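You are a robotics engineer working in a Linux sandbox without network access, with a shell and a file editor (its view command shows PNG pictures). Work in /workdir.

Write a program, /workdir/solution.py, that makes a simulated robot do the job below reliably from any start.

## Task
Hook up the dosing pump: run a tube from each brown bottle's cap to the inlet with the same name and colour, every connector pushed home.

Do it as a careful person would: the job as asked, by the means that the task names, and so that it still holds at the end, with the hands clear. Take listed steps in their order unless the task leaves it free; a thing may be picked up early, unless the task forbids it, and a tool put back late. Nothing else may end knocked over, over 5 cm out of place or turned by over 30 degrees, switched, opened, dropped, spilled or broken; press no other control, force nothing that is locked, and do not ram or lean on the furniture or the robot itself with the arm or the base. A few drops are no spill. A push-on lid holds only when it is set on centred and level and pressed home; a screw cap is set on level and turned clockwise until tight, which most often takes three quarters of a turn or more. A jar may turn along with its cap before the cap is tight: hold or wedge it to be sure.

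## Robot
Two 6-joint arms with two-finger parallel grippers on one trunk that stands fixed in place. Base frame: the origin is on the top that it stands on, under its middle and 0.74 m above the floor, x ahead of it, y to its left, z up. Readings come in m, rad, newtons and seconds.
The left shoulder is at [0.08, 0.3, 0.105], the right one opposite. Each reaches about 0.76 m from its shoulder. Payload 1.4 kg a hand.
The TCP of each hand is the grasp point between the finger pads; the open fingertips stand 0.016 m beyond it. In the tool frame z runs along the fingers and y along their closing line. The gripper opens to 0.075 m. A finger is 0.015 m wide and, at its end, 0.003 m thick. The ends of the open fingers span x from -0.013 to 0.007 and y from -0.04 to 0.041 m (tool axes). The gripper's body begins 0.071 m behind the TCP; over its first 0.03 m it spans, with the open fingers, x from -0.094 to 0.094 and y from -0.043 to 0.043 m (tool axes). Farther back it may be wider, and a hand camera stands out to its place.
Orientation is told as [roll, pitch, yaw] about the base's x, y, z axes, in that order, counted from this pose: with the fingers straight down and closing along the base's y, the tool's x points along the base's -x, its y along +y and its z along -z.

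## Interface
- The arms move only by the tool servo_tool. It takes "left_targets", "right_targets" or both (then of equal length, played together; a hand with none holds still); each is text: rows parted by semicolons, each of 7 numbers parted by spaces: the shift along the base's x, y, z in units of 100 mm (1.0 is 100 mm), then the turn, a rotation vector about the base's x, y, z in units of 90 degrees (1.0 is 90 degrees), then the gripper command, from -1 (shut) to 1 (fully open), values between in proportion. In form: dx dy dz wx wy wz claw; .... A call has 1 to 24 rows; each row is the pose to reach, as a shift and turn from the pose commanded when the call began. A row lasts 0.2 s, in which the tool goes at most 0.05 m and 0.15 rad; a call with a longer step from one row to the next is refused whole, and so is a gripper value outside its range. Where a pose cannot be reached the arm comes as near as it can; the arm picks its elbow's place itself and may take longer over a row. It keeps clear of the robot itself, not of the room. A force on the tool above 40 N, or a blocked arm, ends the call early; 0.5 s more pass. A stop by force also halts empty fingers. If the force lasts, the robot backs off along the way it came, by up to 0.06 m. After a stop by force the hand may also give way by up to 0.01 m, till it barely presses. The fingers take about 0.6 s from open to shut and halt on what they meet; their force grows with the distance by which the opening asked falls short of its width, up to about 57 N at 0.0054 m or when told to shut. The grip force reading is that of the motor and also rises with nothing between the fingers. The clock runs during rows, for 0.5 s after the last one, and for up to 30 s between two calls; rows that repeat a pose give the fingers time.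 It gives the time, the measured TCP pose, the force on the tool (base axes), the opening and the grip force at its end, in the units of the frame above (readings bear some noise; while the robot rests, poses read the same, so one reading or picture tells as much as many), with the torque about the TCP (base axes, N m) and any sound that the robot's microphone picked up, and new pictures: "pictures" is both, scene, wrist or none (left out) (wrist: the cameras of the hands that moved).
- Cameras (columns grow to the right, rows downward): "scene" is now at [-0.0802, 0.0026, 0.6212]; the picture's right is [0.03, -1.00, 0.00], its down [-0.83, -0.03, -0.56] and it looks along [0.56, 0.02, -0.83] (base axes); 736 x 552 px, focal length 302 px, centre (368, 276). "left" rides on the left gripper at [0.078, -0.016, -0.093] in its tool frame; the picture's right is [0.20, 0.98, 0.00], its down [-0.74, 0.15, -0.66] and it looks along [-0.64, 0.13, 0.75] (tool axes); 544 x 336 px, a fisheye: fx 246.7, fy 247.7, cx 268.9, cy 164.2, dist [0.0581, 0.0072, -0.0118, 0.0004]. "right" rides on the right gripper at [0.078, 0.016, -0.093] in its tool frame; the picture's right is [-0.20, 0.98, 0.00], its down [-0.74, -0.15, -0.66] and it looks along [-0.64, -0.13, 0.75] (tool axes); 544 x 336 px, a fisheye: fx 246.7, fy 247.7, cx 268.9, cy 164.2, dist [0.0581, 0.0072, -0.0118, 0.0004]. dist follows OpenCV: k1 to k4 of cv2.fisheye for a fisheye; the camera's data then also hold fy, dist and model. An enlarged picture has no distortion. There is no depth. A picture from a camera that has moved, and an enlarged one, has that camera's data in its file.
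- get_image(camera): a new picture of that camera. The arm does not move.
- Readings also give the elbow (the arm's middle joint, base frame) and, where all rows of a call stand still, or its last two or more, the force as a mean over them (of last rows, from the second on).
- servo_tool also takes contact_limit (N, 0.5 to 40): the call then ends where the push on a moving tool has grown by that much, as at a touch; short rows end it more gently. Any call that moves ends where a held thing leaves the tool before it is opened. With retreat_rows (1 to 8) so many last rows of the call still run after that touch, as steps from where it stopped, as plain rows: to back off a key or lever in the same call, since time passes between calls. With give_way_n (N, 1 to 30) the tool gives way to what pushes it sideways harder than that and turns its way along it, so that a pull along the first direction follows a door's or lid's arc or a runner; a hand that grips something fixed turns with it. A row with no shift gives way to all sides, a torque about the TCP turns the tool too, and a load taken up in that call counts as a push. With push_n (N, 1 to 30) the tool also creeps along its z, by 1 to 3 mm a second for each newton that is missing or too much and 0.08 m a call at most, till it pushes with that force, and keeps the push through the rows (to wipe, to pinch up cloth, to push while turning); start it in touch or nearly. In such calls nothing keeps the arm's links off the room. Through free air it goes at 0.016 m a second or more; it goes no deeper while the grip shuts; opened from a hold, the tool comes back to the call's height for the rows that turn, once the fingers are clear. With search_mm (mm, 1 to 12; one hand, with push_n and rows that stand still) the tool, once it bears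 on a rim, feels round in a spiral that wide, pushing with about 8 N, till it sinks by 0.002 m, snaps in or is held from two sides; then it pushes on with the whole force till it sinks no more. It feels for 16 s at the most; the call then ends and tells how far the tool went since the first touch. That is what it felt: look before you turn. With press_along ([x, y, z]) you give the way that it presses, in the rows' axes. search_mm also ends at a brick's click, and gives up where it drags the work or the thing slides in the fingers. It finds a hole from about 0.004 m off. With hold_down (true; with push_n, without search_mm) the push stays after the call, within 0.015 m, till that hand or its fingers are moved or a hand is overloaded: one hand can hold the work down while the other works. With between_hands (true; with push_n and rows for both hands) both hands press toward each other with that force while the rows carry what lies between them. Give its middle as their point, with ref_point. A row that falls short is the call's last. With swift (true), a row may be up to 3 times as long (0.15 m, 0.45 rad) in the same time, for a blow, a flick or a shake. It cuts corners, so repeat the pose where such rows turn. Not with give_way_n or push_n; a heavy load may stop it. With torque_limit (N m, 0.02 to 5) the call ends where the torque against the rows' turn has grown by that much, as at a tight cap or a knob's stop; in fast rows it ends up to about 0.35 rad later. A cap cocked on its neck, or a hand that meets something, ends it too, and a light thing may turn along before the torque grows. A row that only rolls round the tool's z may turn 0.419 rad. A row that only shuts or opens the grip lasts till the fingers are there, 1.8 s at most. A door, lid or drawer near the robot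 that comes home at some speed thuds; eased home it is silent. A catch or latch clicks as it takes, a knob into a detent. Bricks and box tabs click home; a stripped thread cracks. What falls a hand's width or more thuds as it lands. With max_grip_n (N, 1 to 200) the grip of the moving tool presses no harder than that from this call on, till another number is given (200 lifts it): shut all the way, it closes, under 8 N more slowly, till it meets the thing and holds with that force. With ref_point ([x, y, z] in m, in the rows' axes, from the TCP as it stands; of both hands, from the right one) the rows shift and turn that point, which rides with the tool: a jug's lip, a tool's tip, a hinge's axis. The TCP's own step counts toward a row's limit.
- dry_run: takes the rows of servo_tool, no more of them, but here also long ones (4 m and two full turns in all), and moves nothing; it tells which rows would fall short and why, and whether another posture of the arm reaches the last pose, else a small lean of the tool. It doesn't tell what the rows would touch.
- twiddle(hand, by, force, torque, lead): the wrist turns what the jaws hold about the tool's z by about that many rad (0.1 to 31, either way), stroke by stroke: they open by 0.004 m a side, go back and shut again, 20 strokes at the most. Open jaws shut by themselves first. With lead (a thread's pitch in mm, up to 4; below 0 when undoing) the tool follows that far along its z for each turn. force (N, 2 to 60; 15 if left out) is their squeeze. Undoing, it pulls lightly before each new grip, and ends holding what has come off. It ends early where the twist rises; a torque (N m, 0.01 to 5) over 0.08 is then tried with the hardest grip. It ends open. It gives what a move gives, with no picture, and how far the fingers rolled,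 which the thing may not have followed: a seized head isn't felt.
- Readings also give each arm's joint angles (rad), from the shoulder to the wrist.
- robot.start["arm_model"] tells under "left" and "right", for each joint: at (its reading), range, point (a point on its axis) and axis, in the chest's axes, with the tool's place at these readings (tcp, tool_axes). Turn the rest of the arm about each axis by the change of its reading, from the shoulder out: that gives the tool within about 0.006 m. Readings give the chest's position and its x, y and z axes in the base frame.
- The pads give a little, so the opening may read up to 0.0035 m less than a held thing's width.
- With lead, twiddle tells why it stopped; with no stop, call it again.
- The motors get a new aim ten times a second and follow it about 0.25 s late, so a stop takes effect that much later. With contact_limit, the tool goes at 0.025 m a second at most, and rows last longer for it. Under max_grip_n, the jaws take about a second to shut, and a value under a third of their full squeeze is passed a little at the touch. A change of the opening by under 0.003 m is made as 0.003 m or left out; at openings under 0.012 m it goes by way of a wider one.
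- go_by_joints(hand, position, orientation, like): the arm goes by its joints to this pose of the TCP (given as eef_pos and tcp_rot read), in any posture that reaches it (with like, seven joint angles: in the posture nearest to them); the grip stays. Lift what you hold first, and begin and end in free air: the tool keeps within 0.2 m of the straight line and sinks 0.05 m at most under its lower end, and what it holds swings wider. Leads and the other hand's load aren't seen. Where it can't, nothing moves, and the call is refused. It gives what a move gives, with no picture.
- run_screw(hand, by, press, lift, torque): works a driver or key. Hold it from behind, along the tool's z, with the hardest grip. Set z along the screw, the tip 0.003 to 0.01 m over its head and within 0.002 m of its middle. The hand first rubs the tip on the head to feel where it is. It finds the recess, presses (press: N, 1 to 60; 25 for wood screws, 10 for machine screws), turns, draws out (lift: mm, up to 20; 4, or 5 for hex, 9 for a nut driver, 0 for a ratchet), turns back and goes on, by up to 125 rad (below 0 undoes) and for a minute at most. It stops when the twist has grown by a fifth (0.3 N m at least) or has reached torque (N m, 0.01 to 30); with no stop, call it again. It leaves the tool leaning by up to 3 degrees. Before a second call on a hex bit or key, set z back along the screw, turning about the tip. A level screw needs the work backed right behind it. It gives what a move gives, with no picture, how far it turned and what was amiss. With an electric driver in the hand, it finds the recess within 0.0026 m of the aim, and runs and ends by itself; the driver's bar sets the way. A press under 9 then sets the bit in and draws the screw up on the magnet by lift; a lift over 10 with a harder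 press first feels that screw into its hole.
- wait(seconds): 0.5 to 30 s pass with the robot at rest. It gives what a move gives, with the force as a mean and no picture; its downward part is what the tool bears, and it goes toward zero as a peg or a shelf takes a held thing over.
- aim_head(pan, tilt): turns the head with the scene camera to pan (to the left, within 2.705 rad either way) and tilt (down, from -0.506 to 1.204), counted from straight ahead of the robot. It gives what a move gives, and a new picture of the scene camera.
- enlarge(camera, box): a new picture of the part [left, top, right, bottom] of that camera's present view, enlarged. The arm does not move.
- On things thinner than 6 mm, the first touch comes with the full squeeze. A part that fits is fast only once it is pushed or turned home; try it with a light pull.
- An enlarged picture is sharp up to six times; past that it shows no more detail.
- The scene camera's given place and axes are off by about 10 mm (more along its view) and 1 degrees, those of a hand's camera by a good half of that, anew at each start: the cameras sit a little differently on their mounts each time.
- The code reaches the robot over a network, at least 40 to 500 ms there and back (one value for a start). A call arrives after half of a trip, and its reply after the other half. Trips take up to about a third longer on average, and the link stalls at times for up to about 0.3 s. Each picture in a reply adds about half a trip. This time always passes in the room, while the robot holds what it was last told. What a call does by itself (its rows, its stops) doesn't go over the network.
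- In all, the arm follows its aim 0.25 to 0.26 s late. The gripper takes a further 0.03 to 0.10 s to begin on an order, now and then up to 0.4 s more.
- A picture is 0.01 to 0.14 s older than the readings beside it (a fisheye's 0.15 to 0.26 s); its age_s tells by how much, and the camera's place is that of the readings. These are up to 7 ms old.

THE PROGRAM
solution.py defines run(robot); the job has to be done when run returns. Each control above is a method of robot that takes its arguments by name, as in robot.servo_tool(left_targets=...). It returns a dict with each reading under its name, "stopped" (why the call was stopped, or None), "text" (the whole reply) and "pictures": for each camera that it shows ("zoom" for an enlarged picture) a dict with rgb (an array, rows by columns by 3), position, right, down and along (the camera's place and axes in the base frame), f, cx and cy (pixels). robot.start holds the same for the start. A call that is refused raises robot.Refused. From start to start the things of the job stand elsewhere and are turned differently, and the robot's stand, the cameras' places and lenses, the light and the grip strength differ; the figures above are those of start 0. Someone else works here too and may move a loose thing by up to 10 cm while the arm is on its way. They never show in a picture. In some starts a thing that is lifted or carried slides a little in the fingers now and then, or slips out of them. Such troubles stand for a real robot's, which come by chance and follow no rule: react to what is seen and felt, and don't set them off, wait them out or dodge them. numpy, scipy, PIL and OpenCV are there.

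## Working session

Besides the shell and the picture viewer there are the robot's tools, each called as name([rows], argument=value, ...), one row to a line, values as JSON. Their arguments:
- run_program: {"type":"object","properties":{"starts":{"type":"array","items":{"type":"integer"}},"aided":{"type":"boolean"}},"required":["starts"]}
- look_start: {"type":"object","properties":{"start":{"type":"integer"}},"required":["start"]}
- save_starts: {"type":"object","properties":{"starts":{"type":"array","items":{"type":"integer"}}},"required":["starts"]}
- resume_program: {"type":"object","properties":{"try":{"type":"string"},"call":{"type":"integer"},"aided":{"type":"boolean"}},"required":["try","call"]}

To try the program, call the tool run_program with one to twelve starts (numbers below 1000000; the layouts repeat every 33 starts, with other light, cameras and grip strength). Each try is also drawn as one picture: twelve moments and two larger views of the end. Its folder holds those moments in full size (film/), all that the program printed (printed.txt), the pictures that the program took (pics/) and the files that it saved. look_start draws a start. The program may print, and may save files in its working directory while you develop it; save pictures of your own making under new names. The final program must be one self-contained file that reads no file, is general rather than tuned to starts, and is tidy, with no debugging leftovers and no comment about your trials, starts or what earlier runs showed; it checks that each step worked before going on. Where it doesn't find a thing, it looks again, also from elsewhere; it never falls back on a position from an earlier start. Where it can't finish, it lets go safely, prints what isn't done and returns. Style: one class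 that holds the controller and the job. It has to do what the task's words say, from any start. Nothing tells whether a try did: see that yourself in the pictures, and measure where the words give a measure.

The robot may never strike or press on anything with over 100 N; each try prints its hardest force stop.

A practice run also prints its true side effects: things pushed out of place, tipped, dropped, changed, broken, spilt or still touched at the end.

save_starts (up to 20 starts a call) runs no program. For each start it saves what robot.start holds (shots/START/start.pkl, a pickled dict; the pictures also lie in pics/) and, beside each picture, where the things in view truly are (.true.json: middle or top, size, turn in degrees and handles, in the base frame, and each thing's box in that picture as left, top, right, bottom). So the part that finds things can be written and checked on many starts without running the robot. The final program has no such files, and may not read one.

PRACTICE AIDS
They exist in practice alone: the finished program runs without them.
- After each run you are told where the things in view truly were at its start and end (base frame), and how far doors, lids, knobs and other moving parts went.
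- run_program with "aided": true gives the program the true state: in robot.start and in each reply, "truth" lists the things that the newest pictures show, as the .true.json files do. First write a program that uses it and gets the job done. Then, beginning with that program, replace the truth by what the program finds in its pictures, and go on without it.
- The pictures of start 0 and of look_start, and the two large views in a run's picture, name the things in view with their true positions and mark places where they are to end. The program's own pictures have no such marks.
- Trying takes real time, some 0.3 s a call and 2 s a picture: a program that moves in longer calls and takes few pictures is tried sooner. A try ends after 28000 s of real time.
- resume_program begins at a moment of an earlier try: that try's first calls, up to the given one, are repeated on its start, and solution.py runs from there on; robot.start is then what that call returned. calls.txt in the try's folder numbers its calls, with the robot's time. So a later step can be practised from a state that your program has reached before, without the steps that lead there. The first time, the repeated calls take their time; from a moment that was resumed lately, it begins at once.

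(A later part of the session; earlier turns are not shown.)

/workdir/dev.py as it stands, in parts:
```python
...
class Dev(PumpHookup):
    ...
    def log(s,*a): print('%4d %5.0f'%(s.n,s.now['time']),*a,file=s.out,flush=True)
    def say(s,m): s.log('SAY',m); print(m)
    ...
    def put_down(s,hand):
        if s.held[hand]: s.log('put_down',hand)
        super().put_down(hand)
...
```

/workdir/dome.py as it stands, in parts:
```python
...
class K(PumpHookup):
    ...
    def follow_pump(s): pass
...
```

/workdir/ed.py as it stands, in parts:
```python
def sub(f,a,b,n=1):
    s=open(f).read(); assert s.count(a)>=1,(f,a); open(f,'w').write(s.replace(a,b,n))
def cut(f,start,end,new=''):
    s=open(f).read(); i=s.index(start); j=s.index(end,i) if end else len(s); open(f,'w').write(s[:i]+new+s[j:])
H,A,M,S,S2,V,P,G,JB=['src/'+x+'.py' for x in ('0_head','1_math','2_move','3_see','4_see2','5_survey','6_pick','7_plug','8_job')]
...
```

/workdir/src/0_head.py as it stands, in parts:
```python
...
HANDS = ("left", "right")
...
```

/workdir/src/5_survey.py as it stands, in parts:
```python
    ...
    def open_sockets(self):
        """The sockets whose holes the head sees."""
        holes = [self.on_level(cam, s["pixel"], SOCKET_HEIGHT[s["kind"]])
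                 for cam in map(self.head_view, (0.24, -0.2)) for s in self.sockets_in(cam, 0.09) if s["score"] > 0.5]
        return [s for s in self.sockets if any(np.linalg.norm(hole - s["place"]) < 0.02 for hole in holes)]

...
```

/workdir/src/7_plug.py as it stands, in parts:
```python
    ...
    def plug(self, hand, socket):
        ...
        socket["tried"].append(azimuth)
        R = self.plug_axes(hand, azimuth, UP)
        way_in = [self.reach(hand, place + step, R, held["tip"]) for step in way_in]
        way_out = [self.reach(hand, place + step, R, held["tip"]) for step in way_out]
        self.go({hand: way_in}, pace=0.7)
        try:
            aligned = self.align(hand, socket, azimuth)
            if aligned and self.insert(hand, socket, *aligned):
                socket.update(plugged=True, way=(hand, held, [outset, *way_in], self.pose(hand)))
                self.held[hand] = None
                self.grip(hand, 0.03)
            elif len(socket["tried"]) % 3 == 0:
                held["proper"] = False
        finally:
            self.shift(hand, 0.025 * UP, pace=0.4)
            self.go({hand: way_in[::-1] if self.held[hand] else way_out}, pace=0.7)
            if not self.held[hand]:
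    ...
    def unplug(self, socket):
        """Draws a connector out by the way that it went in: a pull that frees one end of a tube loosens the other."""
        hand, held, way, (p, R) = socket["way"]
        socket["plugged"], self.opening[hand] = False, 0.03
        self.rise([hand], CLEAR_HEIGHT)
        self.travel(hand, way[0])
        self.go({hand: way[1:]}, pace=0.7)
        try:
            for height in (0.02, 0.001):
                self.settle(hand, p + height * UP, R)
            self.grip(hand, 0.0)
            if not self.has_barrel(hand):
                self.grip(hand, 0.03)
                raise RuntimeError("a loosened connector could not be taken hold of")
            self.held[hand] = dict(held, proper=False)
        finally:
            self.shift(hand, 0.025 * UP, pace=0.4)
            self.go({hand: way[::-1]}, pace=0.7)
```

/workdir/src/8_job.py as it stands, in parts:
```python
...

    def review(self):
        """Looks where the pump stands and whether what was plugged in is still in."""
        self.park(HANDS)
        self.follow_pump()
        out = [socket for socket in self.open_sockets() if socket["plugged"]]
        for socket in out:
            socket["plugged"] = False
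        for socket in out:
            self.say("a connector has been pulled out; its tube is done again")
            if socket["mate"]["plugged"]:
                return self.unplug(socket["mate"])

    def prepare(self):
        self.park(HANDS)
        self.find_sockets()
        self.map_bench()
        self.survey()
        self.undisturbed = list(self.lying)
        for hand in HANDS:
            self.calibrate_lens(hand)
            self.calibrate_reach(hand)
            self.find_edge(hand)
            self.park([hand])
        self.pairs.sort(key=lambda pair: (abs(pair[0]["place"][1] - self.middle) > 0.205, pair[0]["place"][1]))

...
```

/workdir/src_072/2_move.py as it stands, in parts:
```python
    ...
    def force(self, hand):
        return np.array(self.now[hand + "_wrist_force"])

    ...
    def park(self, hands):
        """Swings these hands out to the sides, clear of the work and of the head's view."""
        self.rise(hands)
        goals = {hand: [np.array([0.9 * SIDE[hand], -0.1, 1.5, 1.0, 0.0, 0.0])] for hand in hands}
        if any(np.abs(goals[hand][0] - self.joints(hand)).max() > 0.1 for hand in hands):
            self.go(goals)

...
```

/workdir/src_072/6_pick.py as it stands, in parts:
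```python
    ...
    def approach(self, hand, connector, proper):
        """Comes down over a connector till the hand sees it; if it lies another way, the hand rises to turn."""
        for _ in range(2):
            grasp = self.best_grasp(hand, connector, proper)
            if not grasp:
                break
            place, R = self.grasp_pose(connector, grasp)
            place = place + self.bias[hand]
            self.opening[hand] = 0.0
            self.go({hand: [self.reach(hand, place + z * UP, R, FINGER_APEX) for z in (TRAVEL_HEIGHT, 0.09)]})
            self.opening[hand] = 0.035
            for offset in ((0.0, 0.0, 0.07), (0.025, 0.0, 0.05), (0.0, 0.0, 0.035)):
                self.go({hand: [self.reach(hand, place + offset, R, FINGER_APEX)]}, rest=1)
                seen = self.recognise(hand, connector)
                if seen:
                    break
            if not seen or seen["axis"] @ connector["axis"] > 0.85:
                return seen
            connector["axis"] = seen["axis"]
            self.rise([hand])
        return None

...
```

```bash
cd /workdir; cat src/3_see.py src/4_see2.py; cat ed.py
```

```text
    # ---------------------------------------------------------------- pictures

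    @staticmethod
    def camera_of(picture, shift=0.0):
        return {"rgb": np.asarray(picture["rgb"], np.float32), "place": np.array(picture["position"]) + shift,
                "axes": np.array([picture["right"], picture["down"], picture["along"]]),
                "f": picture["f"], "centre": np.array([picture["cx"], picture["cy"]]) - 0.5}

    @staticmethod
    def in_tool_frame(cam, p, R):
        return dict(cam, place=R.T @ (cam["place"] - p), axes=cam["axes"] @ R)

    def zoom(self, name, cam, pixel, half):
        """An enlarged picture about a pixel, kept within the camera's view."""
        size = np.array(cam["rgb"].shape[1::-1])
        half = np.minimum(half, size / 2)
        pixel = np.clip(pixel, half, size - half)
        box = [int(x) for x in np.r_[pixel - half, pixel + half]]
        return self.call("enlarge", camera=name, box=box)["pictures"]["zoom"]

    def head_view(self, y):
        """The head's view of the bench about this y."""
        centre = np.array([0.29, y, 0.03])
        half = 0.27 * self.head["f"] / np.linalg.norm(centre - self.head["place"])
        return self.camera_of(self.zoom("scene", self.head, self.project(self.head, centre), [half, 0.75 * half]))

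    def hand_view(self, hand, place, span):
        """The hand camera's view of what lies within `span` of a place."""
        p, R = self.pose(hand)
        mount = self.mount[hand]
        d = mount["axes"] @ (R.T @ (place - p) - mount["place"] - self.lens[hand])
        aside = np.hypot(d[0], d[1]) + 1e-9
        angle = np.arctan2(aside, d[2])
        pixel = mount["centre"] + mount["f"] * angle * (1 + 0.06 * angle**2) * d[:2] / aside
        half = max(45.0, mount["f"] * np.arctan(span / np.linalg.norm(d)))
        return self.camera_of(self.zoom(hand, mount, pixel, [half, half]), R @ self.lens[hand])

    @staticmethod
    def project(cam, points):
        d = (points - cam["place"]) @ cam["axes"].T
        return cam["centre"] + cam["f"] * d[..., :2] / d[..., 2:]

    @staticmethod
    def rays(cam, pixels):
        d = (pixels - cam["centre"]) / cam["f"]
        return d @ cam["axes"][:2] + cam["axes"][2]

    def on_level(self, cam, pixels, height):
        ray = self.rays(cam, pixels)
        return cam["place"] + ray * (height - cam["place"][2]) / ray[..., 2:]

    @staticmethod
    def sample(image, pixels):
        where = [pixels[..., 1], pixels[..., 0]]
        if image.ndim == 2:
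            return ndimage.map_coordinates(image, where, order=1, mode="nearest")
        return np.stack([ndimage.map_coordinates(image[..., k], where, order=1, mode="nearest")
                         for k in range(image.shape[2])], -1)

    @staticmethod
    def chroma(rgb):
        """Hue and saturation as one complex number."""
        r, g, b = np.moveaxis(rgb, -1, 0)
        return (r - (g + b) / 2 + 0.866j * (g - b)) / (rgb.max(-1) + 10)

    @staticmethod
    def circle(count):
        angle = np.arange(count) * 2 * np.pi / count
        return np.c_[np.cos(angle), np.sin(angle), 0 * angle]

    def sharpen(self, rgb, points, normals):
        """Moves points along their normals to where the colour changes most steeply."""
        steps = np.linspace(-3, 3, 13)
        for _ in range(2):
            profile = self.sample(rgb, points[:, None] + steps[:, None] * normals[:, None])
            change = (np.diff(profile, axis=1) ** 2).sum(-1) + 1e-9
            points = points + normals * ((change @ (steps[1:] + steps[:-1]) / 2) / change.sum(1))[:, None]
        return points

    # ---------------------------------------------------------------- seeing connectors

    @staticmethod
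    def part_barrels(mask, size):
        """Draws a gap between two connectors that touch in a mask of `size` pixels a metre."""
        patches = ndimage.label(mask, np.ones((3, 3)))[0]
        cores, count = ndimage.label(cv2.distanceTransform(mask, cv2.DIST_L2, 5) > 0.0045 * size, np.ones((3, 3)))
        homes = [patches[cores == core][0] for core in range(1, count + 1)]
        for home in set(homes):
            patch = patches == home
            if homes.count(home) == 2 and patch.sum() < 800e-6 * size**2:
                owner = cores[tuple(ndimage.distance_transform_edt(cores * patch == 0, return_indices=True)[1])]
                mask[patch & (ndimage.maximum_filter(owner, 3) > ndimage.minimum_filter(owner, 3))] = 0

    def blue_blobs(self, cam, least, lying_size=None):
        """The outlines of the connector-blue patches.

        For connectors on the bench, seen at `lying_size` pixels a metre, only blueness tells the edge from shadow.
        """
        rgb = cv2.GaussianBlur(cam["rgb"], (0, 0), 0.8)
        rgb = rgb / self.cast(rgb)
        blue = rgb[..., 2] - rgb[..., :2].max(-1)
        mask = ((blue > 0.3 * (rgb[..., 2] + 20)) & (rgb[..., 0] < rgb[..., 1] + 0.25 * blue + 4)).astype(np.uint8)
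        mask = cv2.morphologyEx(mask, cv2.MORPH_CLOSE, np.ones((3, 3), np.uint8))
        if lying_size:
            self.part_barrels(mask, lying_size)
        blobs = []
        for contour in cv2.findContours(mask, cv2.RETR_EXTERNAL, cv2.CHAIN_APPROX_NONE)[0]:
            if cv2.contourArea(contour) < least:
                continue
            points = contour[:, 0].astype(float)
            along = np.roll(points, -3, 0) - np.roll(points, 3, 0)
            normals = np.c_[-along[:, 1], along[:, 0]] / (np.linalg.norm(along, axis=1)[:, None] + 1e-9)
            inside = ((points > 1) & (points < np.array(mask.shape[::-1]) - 2)).all(1)
            every = max(1, len(points) // 400)
            points, normals = points[inside][::every], normals[inside][::every]
            edge = self.sharpen(blue[..., None] if lying_size else rgb, points, normals)
            beyond = self.sample(rgb, edge + 4 * normals)
            blobs.append({"edge": edge, "clean": beyond[:, 2] - beyond[:, 1] < 0.15 * (beyond[:, 2] + 20),
                          "moments": cv2.moments(contour), "cut": not inside.all()})
        return blobs

    def tube_shadows(self, cam):
        """Points of the bench where tubes lie across the view: pale as the bench, they show by a thin shadow."""
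        rgb = cv2.GaussianBlur(cam["rgb"], (0, 0), 1.0)
        around = cv2.morphologyEx(rgb, cv2.MORPH_CLOSE, np.ones((9, 1)))
        grey = (np.abs(self.chroma(rgb)) < 0.2) & (np.abs(self.chroma(around)) < 0.2) & (around.min(-1) > 70)
        return self.on_level(cam, np.argwhere(grey & (rgb.sum(-1) < 0.87 * around.sum(-1)))[:, ::-1], 0.0)

    def cast(self, rgb):
        """The colour cast, from the bright and nearly grey parts."""
        pixels = rgb[::4, ::4].reshape(-1, 3)
        grey = pixels[(np.abs(self.chroma(pixels)) < 0.25) & (pixels.min(1) > 90) & (pixels.max(1) < 252)]
        if len(grey) < 100:
            return np.ones(3, np.float32)
        colour = np.median(grey, 0)
        return colour / colour.mean()

    def outline_gap(self, cam, middle, axis, pixels):
        """How far (m) each pixel lies outside the silhouette of a connector in this pose."""
        u = self.unit(np.cross(axis, middle - cam["place"]))
        ring = self.circle(24)[:, :2] @ np.array([u, np.cross(axis, u)])
        gaps = []
        for part in CONNECTOR:
            points = np.concatenate([middle + s * axis + r * ring for s, r in part])
            sides = ConvexHull(self.project(cam, points)).equations
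            gaps.append((pixels @ sides[:, :2].T + sides[:, 2]).max(1))
        return np.min(gaps, 0) * np.linalg.norm(middle - cam["place"]) / cam["f"]

    def fit_connector(self, cam, edge, middle, axis, prior, grains):
        """Fits a connector to edge pixels, from coarse to fine; returns its pose and the gaps."""
        for grain in grains:
            u = self.unit(np.cross(axis, middle - cam["place"]))
            across = np.array([u, np.cross(axis, u)])

            def pose(x):
                return middle + x[:3] * 1e-3, self.unit(axis + x[3:] @ across * 0.05)

            def misfit(x):
                gap = self.outline_gap(cam, *pose(x), edge) / grain
                return np.r_[gap * np.sqrt(60 / len(edge) / (1 + gap**2 / 4)), prior(*pose(x))]

            middle, axis = pose(least_squares(misfit, np.zeros(5), diff_step=None, max_nfev=15).x)
        return middle, axis, self.outline_gap(cam, middle, axis, edge)

    def lying_connectors(self, cam, level, slack):
        """All connectors that lie about level at a height that is known within `slack`."""
        found = []
        size = cam["f"] / np.linalg.norm(self.on_level(cam, cam["centre"], level) - cam["place"])
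        for blob in self.blue_blobs(cam, 70e-6 * size**2, size):
            if blob["cut"]:
                continue
            m = blob["moments"]
            pixel = np.array([m["m10"], m["m01"]]) / m["m00"]
            if self.rays(cam, pixel)[2] > -0.3:
                continue
            flat = self.on_level(cam, blob["edge"], level)
            middle = self.on_level(cam, pixel, level)
            axis = np.linalg.svd(flat - middle, full_matrices=False)[2][0]
            if not 0.02 < np.ptp(flat @ axis) < 0.056:
                continue
            grain = max(0.00025, 0.5 / size)
            fits = [self.fit_connector(cam, blob["edge"], middle, sign * axis,
                                       lambda c, a: [(c[2] - level) / slack, a[2] / 0.04], (3 * grain, grain))
                    for sign in (1, -1)]
            middle, axis, gap = min(fits, key=lambda fit: np.log1p((fit[2] / grain) ** 2).mean())
            found.append({"middle": middle, "axis": axis, "fit": (np.abs(gap) < 2 * grain).mean()})
        return found

    # ---------------------------------------------------------------- seeing sockets

    def sockets_in(self, cam, level):
        """Dark holes in the middle of a coloured cap, or of a white disc on a coloured label."""
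        rgb = cam["rgb"] / self.cast(cam["rgb"])
        bright = rgb.max(-1)
        size = cam["f"] / np.linalg.norm(self.on_level(cam, cam["centre"], level) - cam["place"])
        core = cv2.GaussianBlur(bright, (0, 0), 0.0009 * size)
        dip = core / (cv2.GaussianBlur(bright, (0, 0), 0.005 * size) + 1)
        lowest = ndimage.minimum_filter(dip, int(0.008 * size) + 1)
        ring = self.circle(32)
        found = []
        for v, u in zip(*np.nonzero((dip == lowest) & (dip < 0.75))):
            pixel = np.array([u, v], float)
            if self.rays(cam, pixel)[2] > -0.3:
                continue
            place = self.on_level(cam, pixel, level)
            near, far = (self.sample(rgb, self.project(cam, place + r * ring)) for r in (0.0065, 0.0148))
            colours = self.chroma(far)
            colour = np.median(colours.real) + 1j * np.median(colours.imag)
            even = (np.abs(colours - colour) < 0.35 * abs(colour)).mean()
            contrast = core[v, u] / (np.percentile(near.max(1), 20) + 1)
            if abs(colour) > 0.3 and even > 0.6 and contrast < 0.7:
                kind = "inlet" if np.median(np.abs(self.chroma(near))) < 0.5 * abs(colour) else "cap"
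                found.append({"kind": kind, "pixel": pixel, "hue": np.angle(colour), "score": even - contrast})
        return found

    def colouring(self, cam, socket):
        """How strongly each pixel shows this socket's colour."""
        rgb = cv2.GaussianBlur(cam["rgb"], (0, 0), 0.8) / self.cast(cam["rgb"])
        chroma = self.chroma(rgb) * np.sqrt(rgb.max(-1) / 255)
        rivals = [s["hue"] for s in self.sockets if s["kind"] == socket["kind"] and s is not socket]
        own, *others = ((chroma * np.exp(-1j * hue)).real for hue in [socket["hue"], *rivals])
        return np.where(own > np.max(others, 0), own, 0.0)

    def spot(self, cam, socket, guess, span):
        """Where a pale middle lies in a field of the socket's colour, on the level of the guess and near it."""
        core, inner, outer = SOCKET_PATTERN[socket["kind"]]
        step = span / 100
        x, y = np.meshgrid(*2 * [step * np.arange(-100 - int(outer / step), 101 + int(outer / step))], indexing="ij")
        points, radius = guess + np.stack([x, y, 0 * x], -1), np.hypot(x, y)
        colour = self.sample(self.colouring(cam, socket), self.project(cam, points))
        field, middle = (fftconvolve(colour, mask / mask.sum(), "same")
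                         for mask in ((radius > inner) & (radius < outer), radius < core))
        best = np.unravel_index(np.argmax((field - 1.2 * middle) * (radius < span)), radius.shape)
        return points[best] if field[best] > 0.08 and middle[best] < 0.6 * field[best] else None

    def fit_socket(self, cam, socket, middle):
        """The middle and the axis of a socket's hole, from the circles round it."""
        normal = UP
        images = {"lighter": cv2.GaussianBlur(cam["rgb"].mean(-1), (0, 0), 0.8),
                  "coloured": self.colouring(cam, socket)}
        for play, grain in ((0.25, 3e-4), (0.14, 1e-4), (0.08, 5e-5)):
            u = self.unit(np.cross(normal, AHEAD))
            spokes = self.circle(72)[:, :2] @ np.array([u, np.cross(normal, u)])
            marks = []
            for radius, sunk, beyond in SOCKET_CIRCLES[socket["kind"]]:
                steps = np.linspace(-1, 1, 41) * play * (0.5 * radius + 0.003)
                points = middle - sunk * normal + (radius + steps[:, None]) * spokes[:, None]
                rise = np.gradient(self.sample(images[beyond], self.project(cam, points)), axis=1)
                peak = np.maximum(rise - 0.5 * rise.max(1, keepdims=True), 0) + 1e-12
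                edge = (points * peak[..., None]).sum(1) / peak.sum(1)[:, None]
                clear = rise.max(1) > 0.3 * np.percentile(rise.max(1), 75)
                marks += [(*(point - cam["place"]), radius, sunk) for point in edge[clear]]
            if len(marks) < 60:
                return None
            rays, (radii, depths) = np.array(marks)[:, :3], np.array(marks)[:, 3:].T

            def pose(x):
                return middle + x[:3] * 1e-3, self.unit(normal + np.r_[x[3:], 0] * 0.1)

            def misfit(x):
                c, n = pose(x)
                hits = cam["place"] - c + rays * (((c - cam["place"]) @ n - depths) / (rays @ n))[:, None]
                return np.r_[(np.linalg.norm(hits + depths[:, None] * n, axis=1) - radii) / grain, n[:2] / 0.1]

            fit = least_squares(misfit, np.zeros(5), loss="cauchy")
            middle, normal = pose(fit.x)
        return (middle, normal) if (np.abs(fit.fun) < 3).sum() > 60 else None

    # ---------------------------------------------------------------- seeing the hand

    def lens_shift(self, cam, p, R, width):
        """Where the hand's camera truly sits, from where it shows the two open fingertips."""
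        place = R.T @ (cam["place"] - p)
        rgb = cv2.GaussianBlur(cam["rgb"], (0, 0), 1.0)
        grey = rgb.max(-1)
        seen, true = [], []
        for side in (-1, 1):
            corner = np.array([0.006, side * (width / 2 + 0.0015), 0.016])
            xs, ys = np.meshgrid(np.arange(-0.02, 0.016, 1e-4), np.arange(-0.02, 0.02, 2e-4), indexing="ij")
            points = corner + np.stack([xs, ys, 0 * xs], -1)
            patch = self.sample(grey, self.project(cam, p + points @ R.T))
            dark, bright = np.percentile(patch, [3, 70])
            labels = ndimage.label(ndimage.binary_opening(patch < 0.6 * dark + 0.4 * bright, np.ones((3, 3))))[0]
            if bright < 1.6 * dark or not labels[0].any():
                return None
            rows, columns = np.nonzero(labels == np.bincount(labels[0][labels[0] > 0]).argmax())
            top = rows >= rows.max() - 5
            if rows.max() > len(xs) - 3 or np.ptp(columns[top]) > 25:
                return None
            seen.append([points[rows.max(), 0, 0], points[0, columns[top], 1].mean(), corner[2]])
            true.append(corner)
        seen, true = np.array(seen) - place, np.array(true)
        scale = (true[1, 1] - true[0, 1]) / (seen[1, 1] - seen[0, 1])
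        shift = true.mean(0) - scale * seen.mean(0) - place
        return shift if np.linalg.norm(shift) < 0.02 and abs(seen[0, 0] - seen[1, 0]) < 0.003 else None

    def held_connector(self, cam):
        """The middle and the spigot's direction of the connector between the fingers (all in the tool frame)."""
        grip = self.project(cam, np.array([0.003, 0.0, 0.013]))
        blobs = [blob for blob in self.blue_blobs(cam, 100)
                 if len(blob["edge"]) and np.linalg.norm(blob["edge"] - grip, axis=1).min() < 0.08 * cam["f"]]
        if not blobs:
            return None
        edge = np.concatenate([blob["edge"][blob["clean"]] for blob in blobs])
        rays = self.rays(cam, edge)
        x, y, _ = (cam["place"] + rays * (FINGER_CORNER[2] - cam["place"][2]) / rays[:, 2:]).T
        behind_finger = (y * np.sign(cam["place"][1]) > 0.0012) & (x < FINGER_CORNER[0] - 0.001)
        own = (np.abs(y) < 0.009) & (x > -0.02) & ~behind_finger
        if own.sum() < 30:
            return None
        edge = np.repeat(edge[own], np.where(x[own] > x[own].max() - 0.001, 5, 1), 0)

        def inliers(gap, grain):
            return (1 / (1 + (gap / grain) ** 2)).sum()

        fits = []
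        for angle in (0.0, 0.2, 0.4, 0.7, 1.0):
            axis = np.array([np.sin(angle), 0.0, np.cos(angle)])
            starts = (np.array([x, y, 0.0145]) for x in np.arange(-0.009, 0.009, 0.0007)
                      for y in np.linspace(-0.003, 0.003, 7))
            middle = max(starts, key=lambda c: inliers(self.outline_gap(cam, c, axis, edge), 5e-4))
            fits.append(self.fit_connector(cam, edge, middle, axis,
                                           lambda c, a: [c[1] / 0.002, a[1] / 0.005, (c[2] - 0.0145) / 0.001],
                                           (4e-4, 2e-4, 1e-4)))
        middle, axis, gap = max(fits, key=lambda fit: inliers(fit[2], 1.5e-4))
        close = np.abs(gap) < 0.0002
        to_tip = np.linalg.norm(edge - self.project(cam, middle + SPIGOT_TIP * axis), axis=1) / cam["f"]
        if (close & (to_tip < 0.02)).sum() < 6:
            return None
        return {"middle": middle, "axis": axis, "fit": close.sum() / (np.abs(gap) < 0.0015).sum()}

def sub(f,a,b,n=1):
    s=open(f).read(); assert s.count(a)>=1,(f,a); open(f,'w').write(s.replace(a,b,n))
def cut(f,start,end,new=''):
    s=open(f).read(); i=s.index(start); j=s.index(end,i) if end else len(s); open(f,'w').write(s[:i]+new+s[j:])
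H,A,M,S,S2,V,P,G,JB=['src/'+x+'.py' for x in ('0_head','1_math','2_move','3_see','4_see2','5_survey','6_pick','7_plug','8_job')]
D='dev.py'
```

```bash
cd /workdir; python3 - <<'E'
from ed import *
cut(JB,'    def review(self):','    def prepare','''    def review(self):
        """Looks where the pump stands and what is still plugged in; a tube with one end pulled out is done again."""
        self.park(HANDS)
        self.follow_pump()
        for socket in self.open_sockets():
            if socket["plugged"]:
                self.say("a connector has been pulled out; its tube is done again")
                socket["plugged"], socket["mate"]["loosened"] = False, True
        loosened = [socket for socket in self.sockets if socket["plugged"] and socket["loosened"]]
        if loosened:
            self.unplug(loosened[0])

''')
sub(G,'socket.update(plugged=True, way=','socket.update(plugged=True, loosened=False, way=')
sub(G,'''        socket["plugged"], self.opening[hand] = False, 0.03
''','''        self.opening[hand] = 0.03
''')
sub(G,'''            self.held[hand] = dict(held, proper=False)
''','''            socket["plugged"], self.held[hand] = False, dict(held, proper=False)
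''')
s=open(G).read(); open(G,'w').write(s.rstrip('\n')+'\n\n')
E
awk 'length>120' src/*.py; tail -22 src/7_plug.py
cat > x_unplug.py <<'E'

_review=Dev.review
def review(s):
    done=[(c,i) for c,i in s.pairs if c['plugged'] and i['plugged']]
    if len(done)==NPAIR and not getattr(s,'tested',0):
        s.tested=1
        cap,inlet=done[WHICH]
        sock=(cap,inlet)[s.robot.start['left_eef_pos'][0]*1e4%2>1]
        s.park(HANDS); s.log('SAY test unplug',sock['kind'])
        s.unplug(sock)
        h=sock['way'][0]; s.log('SAY unplugged',s.now[h+'_width'],s.force(h))
        s.put_down(h)
        sock['plugged']=True
    _review(s)
Dev.review=review
NPAIR=2; WHICH=0
E
python3 mk.py extra=x_unplug.py
```

```text
            if not self.held[hand]:
                self.rise([hand], CLEAR_HEIGHT)

    def unplug(self, socket):
        """Draws a connector out by the way that it went in: a pull that frees one end of a tube loosens the other."""
        hand, held, way, (p, R) = socket["way"]
        self.opening[hand] = 0.03
        self.rise([hand], CLEAR_HEIGHT)
        self.travel(hand, way[0])
        self.go({hand: way[1:]}, pace=0.7)
        try:
            for height in (0.02, 0.001):
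                self.settle(hand, p + height * UP, R)
            self.grip(hand, 0.0)
            if not self.has_barrel(hand):
                self.grip(hand, 0.03)
                raise RuntimeError("a loosened connector could not be taken hold of")
            socket["plugged"], self.held[hand] = False, dict(held, proper=False)
        finally:
            self.shift(hand, 0.025 * UP, pace=0.4)
            self.go({hand: way[::-1]}, pace=0.7)

built 1617
```

run_program(starts=[122,123,124], aided=true)

```text
start 122: the program ran to its end; ended at 1265 s after 849 calls; force stops 1, the hardest at 46 N; side effects: none; picture: runs/074_start122/film.png
truly, at the start (base frame, m): feed tube middle [0.263, -0.021, 0.003]; tube connector middle [0.296, -0.266, 0.006], turned 6.0 degrees; feed tube middle [0.369, -0.038, 0.003]; tube connector middle [0.418, -0.28, 0.006], turned 11.0 degrees; tube connector middle [0.307, 0.2, 0.006], turned -161.0 degrees; feed tube middle [0.327, 0.065, 0.003]; tube connector middle [0.311, -0.181, 0.006], turned -4.0 degrees; tube connector middle [0.342, 0.312, 0.006], turned 177.0 degrees; feed tube middle [0.258, 0.086, 0.004]; tube connector middle [0.256, -0.161, 0.006], turned 0.0 degrees; tube connector middle [0.262, 0.333, 0.006], turned -178.0 degrees; catch bottle middle [0.3, -0.383, 0.046], turned 90.0 degrees; catch bottle middle [0.3, -0.467, 0.046], turned 90.0 degrees; marine feed bottle middle [0.175, 0.295, 0.055], turned 90.0 degrees; violet feed bottle middle [0.175, 0.215, 0.055], turned 90.0 degrees; black divider middle [0.395, 0.525, 0.03], turned 90.0 degrees
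truly, at the end (base frame, m): feed tube middle [0.241, 0.116, 0.122]; tube connector middle [0.143, 0.021, 0.086], turned -78.0 degrees; tube connector middle [0.175, 0.215, 0.113], turned -89.0 degrees; feed tube middle [0.244, 0.208, 0.143]; tube connector middle [0.139, 0.12, 0.087], turned -58.0 degrees; tube connector middle [0.176, 0.295, 0.113], turned -69.0 degrees; feed tube middle [0.234, -0.057, 0.148]; tube connector middle [0.175, -0.195, 0.113], turned -38.0 degrees; tube connector middle [0.141, 0.071, 0.086], turned -49.0 degrees; feed tube middle [0.294, -0.106, 0.098]; tube connector middle [0.362, -0.238, 0.111], turned 24.0 degrees; tube connector middle [0.144, -0.029, 0.086], turned -58.0 degrees; scent card middle [0.275, 0.525, 0.033], turned 90.0 degrees; yellow divider middle [0.305, 0.525, 0.03], turned 90.0 degrees; yellow divider middle [0.335, 0.525, 0.03], turned 90.0 degrees; catch bottle middle [0.3, -0.467, 0.046], turned 90.0 degrees
stopped in row 3 (right hand): the force on the tool passed its limit at 46 N (the readings are from after the stop); the commanded pose is now the measured one
all tubes are hooked up

start 123: the program ran to its end; ended at 1370 s after 838 calls; force stops 3, the hardest at 47 N; side effects: feed amber tipped; feed tube a on the floor; feed tube b on the floor; picture: runs/074_start123/film.png
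truly, at the start (base frame, m): feed tube middle [0.391, 0.098, 0.003]; tube connector middle [0.403, -0.149, 0.006], turned 3.0 degrees; tube connector middle [0.38, 0.345, 0.006], turned -177.0 degrees; feed tube middle [0.366, -0.034, 0.003]; tube connector middle [0.382, -0.281, 0.006], turned 4.0 degrees; tube connector middle [0.347, 0.213, 0.006], turned -176.0 degrees; feed tube middle [0.347, 0.053, 0.003]; tube connector middle [0.362, -0.194, 0.006], turned 5.0 degrees; tube connector middle [0.333, 0.299, 0.006], turned -177.0 degrees; feed tube middle [0.239, -0.034, 0.003]; tube connector middle [0.215, -0.279, 0.006], turned -7.0 degrees; tube connector middle [0.262, 0.212, 0.006], turned 174.0 degrees; catch bottle middle [0.3, -0.383, 0.046], turned 90.0 degrees; catch bottle middle [0.3, -0.467, 0.046], turned 90.0 degrees; marine feed bottle middle [0.175, 0.295, 0.055], turned 90.0 degrees; violet feed bottle middle [0.175, 0.215, 0.055], turned 90.0 degrees
truly, at the end (base frame, m): feed tube middle [0.267, -0.043, 0.11]; tube connector middle [0.175, -0.195, 0.113], turned -91.0 degrees; tube connector middle [0.252, 0.077, 0.086], turned 22.0 degrees; feed tube middle [0.296, 0.158, 0.09]; tube connector middle [0.295, 0.05, 0.086], turned -18.0 degrees; tube connector middle [0.176, 0.215, 0.113], turned -84.0 degrees; feed tube middle [0.282, 0.024, 0.08]; tube connector middle [0.247, -0.155, 0.032], turned 95.0 degrees; tube connector middle [0.326, 0.227, 0.016], turned -71.0 degrees; feed tube middle [0.386, -0.064, -0.737]; tube connector middle [0.362, -0.255, -0.734], turned -160.0 degrees; scent card middle [0.275, 0.525, 0.033], turned 90.0 degrees; catch bottle middle [0.3, -0.467, 0.046], turned 90.0 degrees; yellow divider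 middle [0.305, 0.525, 0.03], turned 90.0 degrees; yellow divider middle [0.335, 0.525, 0.03], turned 90.0 degrees; funnel bridge middle [0.35, -0.65, 0.016], turned 90.0 degrees
the right hand has lost its connector
stopped in row 2 (right hand): the force on the tool passed its limit at 42 N (the readings are from after the stop); the commanded pose is now the measured one
stopped in row 3 (right hand): the force on the tool passed its limit at 47 N (the readings are from after the stop); the commanded pose is now the measured one
stopped in row 2 (right hand): the force on the tool passed its limit at 45 N (the readings are from after the stop); the commanded pose is now the measured one
stopped in row 24 (right hand): the arm was blocked; the commanded pose is now the measured one
stopped in row 24 (right hand): the arm was blocked; the commanded pose is now the measured one
a connector has been pulled out; its tube is done again
giving up: a loosened connector could not be taken hold of
not done: 2 of the four tubes are not hooked up

start 124: the program ran to its end; ended at 656 s after 462 calls; force stops 0; side effects: none; picture: runs/074_start124/film.png
truly, at the start (base frame, m): feed tube middle [0.403, 0.054, 0.003]; tube connector middle [0.396, -0.193, 0.006], turned -2.0 degrees; tube connector middle [0.411, 0.301, 0.006], turned 178.0 degrees; feed tube middle [0.287, -0.006, 0.003]; tube connector middle [0.339, -0.247, 0.006], turned 14.0 degrees; tube connector middle [0.243, 0.237, 0.006], turned -169.0 degrees; feed tube middle [0.291, -0.025, 0.004]; tube connector middle [0.269, -0.271, 0.006], turned -4.0 degrees; tube connector middle [0.306, 0.222, 0.006], turned 179.0 degrees; feed tube middle [0.272, 0.069, 0.004]; tube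 connector middle [0.263, -0.178, 0.006], turned -1.0 degrees; tube connector middle [0.291, 0.315, 0.006], turned 177.0 degrees; catch bottle middle [0.3, -0.383, 0.046], turned 90.0 degrees; catch bottle middle [0.3, -0.467, 0.046], turned 90.0 degrees; marine feed bottle middle [0.175, 0.295, 0.055], turned 90.0 degrees; violet feed bottle middle [0.175, 0.215, 0.055], turned 90.0 degrees
truly, at the end (base frame, m): feed tube middle [0.403, 0.054, 0.003]; tube connector middle [0.396, -0.193, 0.006], turned -2.0 degrees; tube connector middle [0.411, 0.301, 0.006], turned 178.0 degrees; feed tube middle [0.288, -0.006, 0.003]; tube connector middle [0.339, -0.247, 0.006], turned 14.0 degrees; tube connector middle [0.243, 0.237, 0.006], turned -169.0 degrees; feed tube middle [0.26, -0.074, 0.138]; tube connector middle [0.175, -0.116, 0.114], turned -70.0 degrees; tube connector middle [0.171, -0.027, 0.086], turned -56.0 degrees; feed tube middle [0.253, 0.099, 0.146]; tube connector middle [0.169, 0.022, 0.086], turned -78.0 degrees; tube connector middle [0.176, 0.215, 0.113], turned -76.0 degrees; scent card middle [0.275, 0.525, 0.033], turned 90.0 degrees; yellow divider middle [0.305, 0.525, 0.03], turned 90.0 degrees; yellow divider middle [0.335, 0.525, 0.03], turned 90.0 degrees; black divider middle [0.365, 0.525, 0.03], turned 90.0 degrees
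the right hand has lost its connector
giving up: no end of the tube is within reach
not done: 3 of the four tubes are not hooked up
```

```bash
cd /workdir; python3 sm.py 074 1300 | sed -e 's/ inlet/ i/g; s/ cap/ c/g; s/left/L/g; s/right/R/g; s/ push OK//g; s/ [0-9]*° S[lr] [0-9]*°//g' | cut -c1-1300; for s in 122 123 124; do echo == $s; grep -n "SAY\|STOP\|TXT heard.*\(pop\|thud\)" runs/074_start$s/log.txt | cut -c1-200 | head -40; done
```

```text
074_start122 t=1264 Pr lay lay Pl [l i az190 24°]205 [r c az180 15° F@224]245 Pr lay lay Pl [r i az170 24°]400 [l c az160 INSPECT?@410 12°]436 "test unplug c"@441 "unplugged 0.0104 [-1.5 -0.8 -4. ]"@452 PUTr@452 F@454 Pl lay lay Pr [l i az200 18° F@587]610 [r c az210 11° F@628]642 Pr F@655x2 STOP(the force on the t)@659 "stopped in row 3 (R hand): the force on the tool passed its limit at 46 N (the readings are from after the stop); the commanded pose is now the measured one"@659 Pl lay Pr [r i az190 24°]800 [l c az180 4° F@820]841 "all tubes are hooked up"@849

074_start123 t=1370 Pl lay lay lay lay Pr STOP(the held thing lef)@136 "the R hand has lost its connector"@137 lay Pr [l i az190 23°]247 [r c az180 15°]287 Pl lay Pr [r i az170 25°]431 [l c az160 9°]469 "test unplug c"@474 "unplugged 0.0102 [-0.8 -0.7 -4.3]"@482 PUTr@482 F@484 Pl lay lay Pr [l i az210 19°]623 [r c az200 13°]656 Pr~ PUTr@681 Pr F@699 STOP(the force on the t)@701 "stopped in row 2 (R hand): the force on the tool passed its limit at 42 N (the readings are from after the stop); the commanded pose is now the measured one"@701 Pr F@712x2 STOP(the force on the t)@716 "stopped in row 3 (R hand): the force on the tool passed its limit at 47 N (the readings are from after the stop); the commanded pose is now the measured one"@716 Pr F@729 STOP(the force on the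 t)@731 "stopped in row 2 (R hand): the force on the tool passed its limit at 45 N (the readings are from after the stop); the commanded pose is now the measured one"@731 Pr STOP(the arm was blocke)@758 "stopped in row 24 (R hand): the arm was blocked; the commanded pose is now the measured one"@758 STOP(the arm was blocke)@760 "stopped in row 24 (R hand): the arm was blocked; the co

074_start124 t=656 Pr lay Pl short@165 [l i az190 21°]200 [r c az180 14°]237 Pl lay Pr [r i az170 24°]383 [l c az170 15°]424 "test unplug c"@429 "the R hand has lost its connector"@440 "search ['(236.9 238.5)', '(407.7 313.5)', '(335.3 -248.5)', '(392.6 -192.3)']"@462 "giving up: no end of the tube is within reach"@462 "not done: 3 of the four tubes are not hooked up"@462

== 122
166: 441   662 SAY test unplug cap
167: 452   683 SAY unplugged 0.0104 [-1.5 -0.8 -4. ]
255: 659   993 STOP stopped in row 3 (right hand): the force on the tool passed its limit at 46 N (the readings are from after the stop); the commanded pose is 
256: 659   993 SAY stopped in row 3 (right hand): the force on the tool passed its limit at 46 N (the readings are from after the stop); the commanded pose is now the measured one
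334: 849  1264 SAY all tubes are hooked up
== 123
31: 136   242 STOP stopped in row 3 (right hand): the held thing left the tool; the commanded pose is now the measured one
32: 137   244 SAY the right hand has lost its connector
173: 474   740 SAY test unplug cap
174: 482   758 SAY unplugged 0.0102 [-0.8 -0.7 -4.3]
267: 701  1092 STOP stopped in row 2 (right hand): the force on the tool passed its limit at 42 N (the readings are from after the stop); the commanded pose is 
268: 701  1092 SAY stopped in row 2 (right hand): the force on the tool passed its limit at 42 N (the readings are from after the stop); the commanded pose is now the measured one
276: 716  1116 STOP stopped in row 3 (right hand): the force on the tool passed its limit at 47 N (the readings are from after the stop); the commanded pose is 
277: 716  1116 SAY stopped in row 3 (right hand): the force on the tool passed its limit at 47 N (the readings are from after the stop); the commanded pose is now the measured one
284: 731  1139 STOP stopped in row 2 (right hand): the force on the tool passed its limit at 45 N (the readings are from after the stop); the commanded pose is 
285: 731  1139 SAY stopped in row 2 (right hand): the force on the tool passed its limit at 45 N (the readings are from after the stop); the commanded pose is now the measured one
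294: 758  1182 STOP stopped in row 24 (right hand): the arm was blocked; the commanded pose is now the measured one
295: 758  1182 SAY stopped in row 24 (right hand): the arm was blocked; the commanded pose is now the measured one
297: 760  1192 STOP stopped in row 24 (right hand): the arm was blocked; the commanded pose is now the measured one
298: 760  1192 SAY stopped in row 24 (right hand): the arm was blocked; the commanded pose is now the measured one
300: 761  1196    TXT heard: pop
312: 794  1293    TXT heard: thud, thud
313: 798  1301 SAY pump moved (32.6 -21.5) (156.5 45.1) []
323: 828  1346 SAY open ['(327.7 20.1 78.0)'] 3
324: 828  1346 SAY a connector has been pulled out; its tube is done again
325: 837  1366 SAY giving up: a loosened connector could not be taken hold of
326: 838  1370 SAY not done: 2 of the four tubes are not hooked up
== 124
161: 429   598 SAY test unplug cap
162: 440   617 SAY the right hand has lost its connector
167: 462   656 SAY search ['(236.9 238.5)', '(407.7 313.5)', '(335.3 -248.5)', '(392.6 -192.3)']
168: 462   656 SAY giving up: no end of the tube is within reach
169: 462   656 SAY not done: 3 of the four tubes are not hooked up
```

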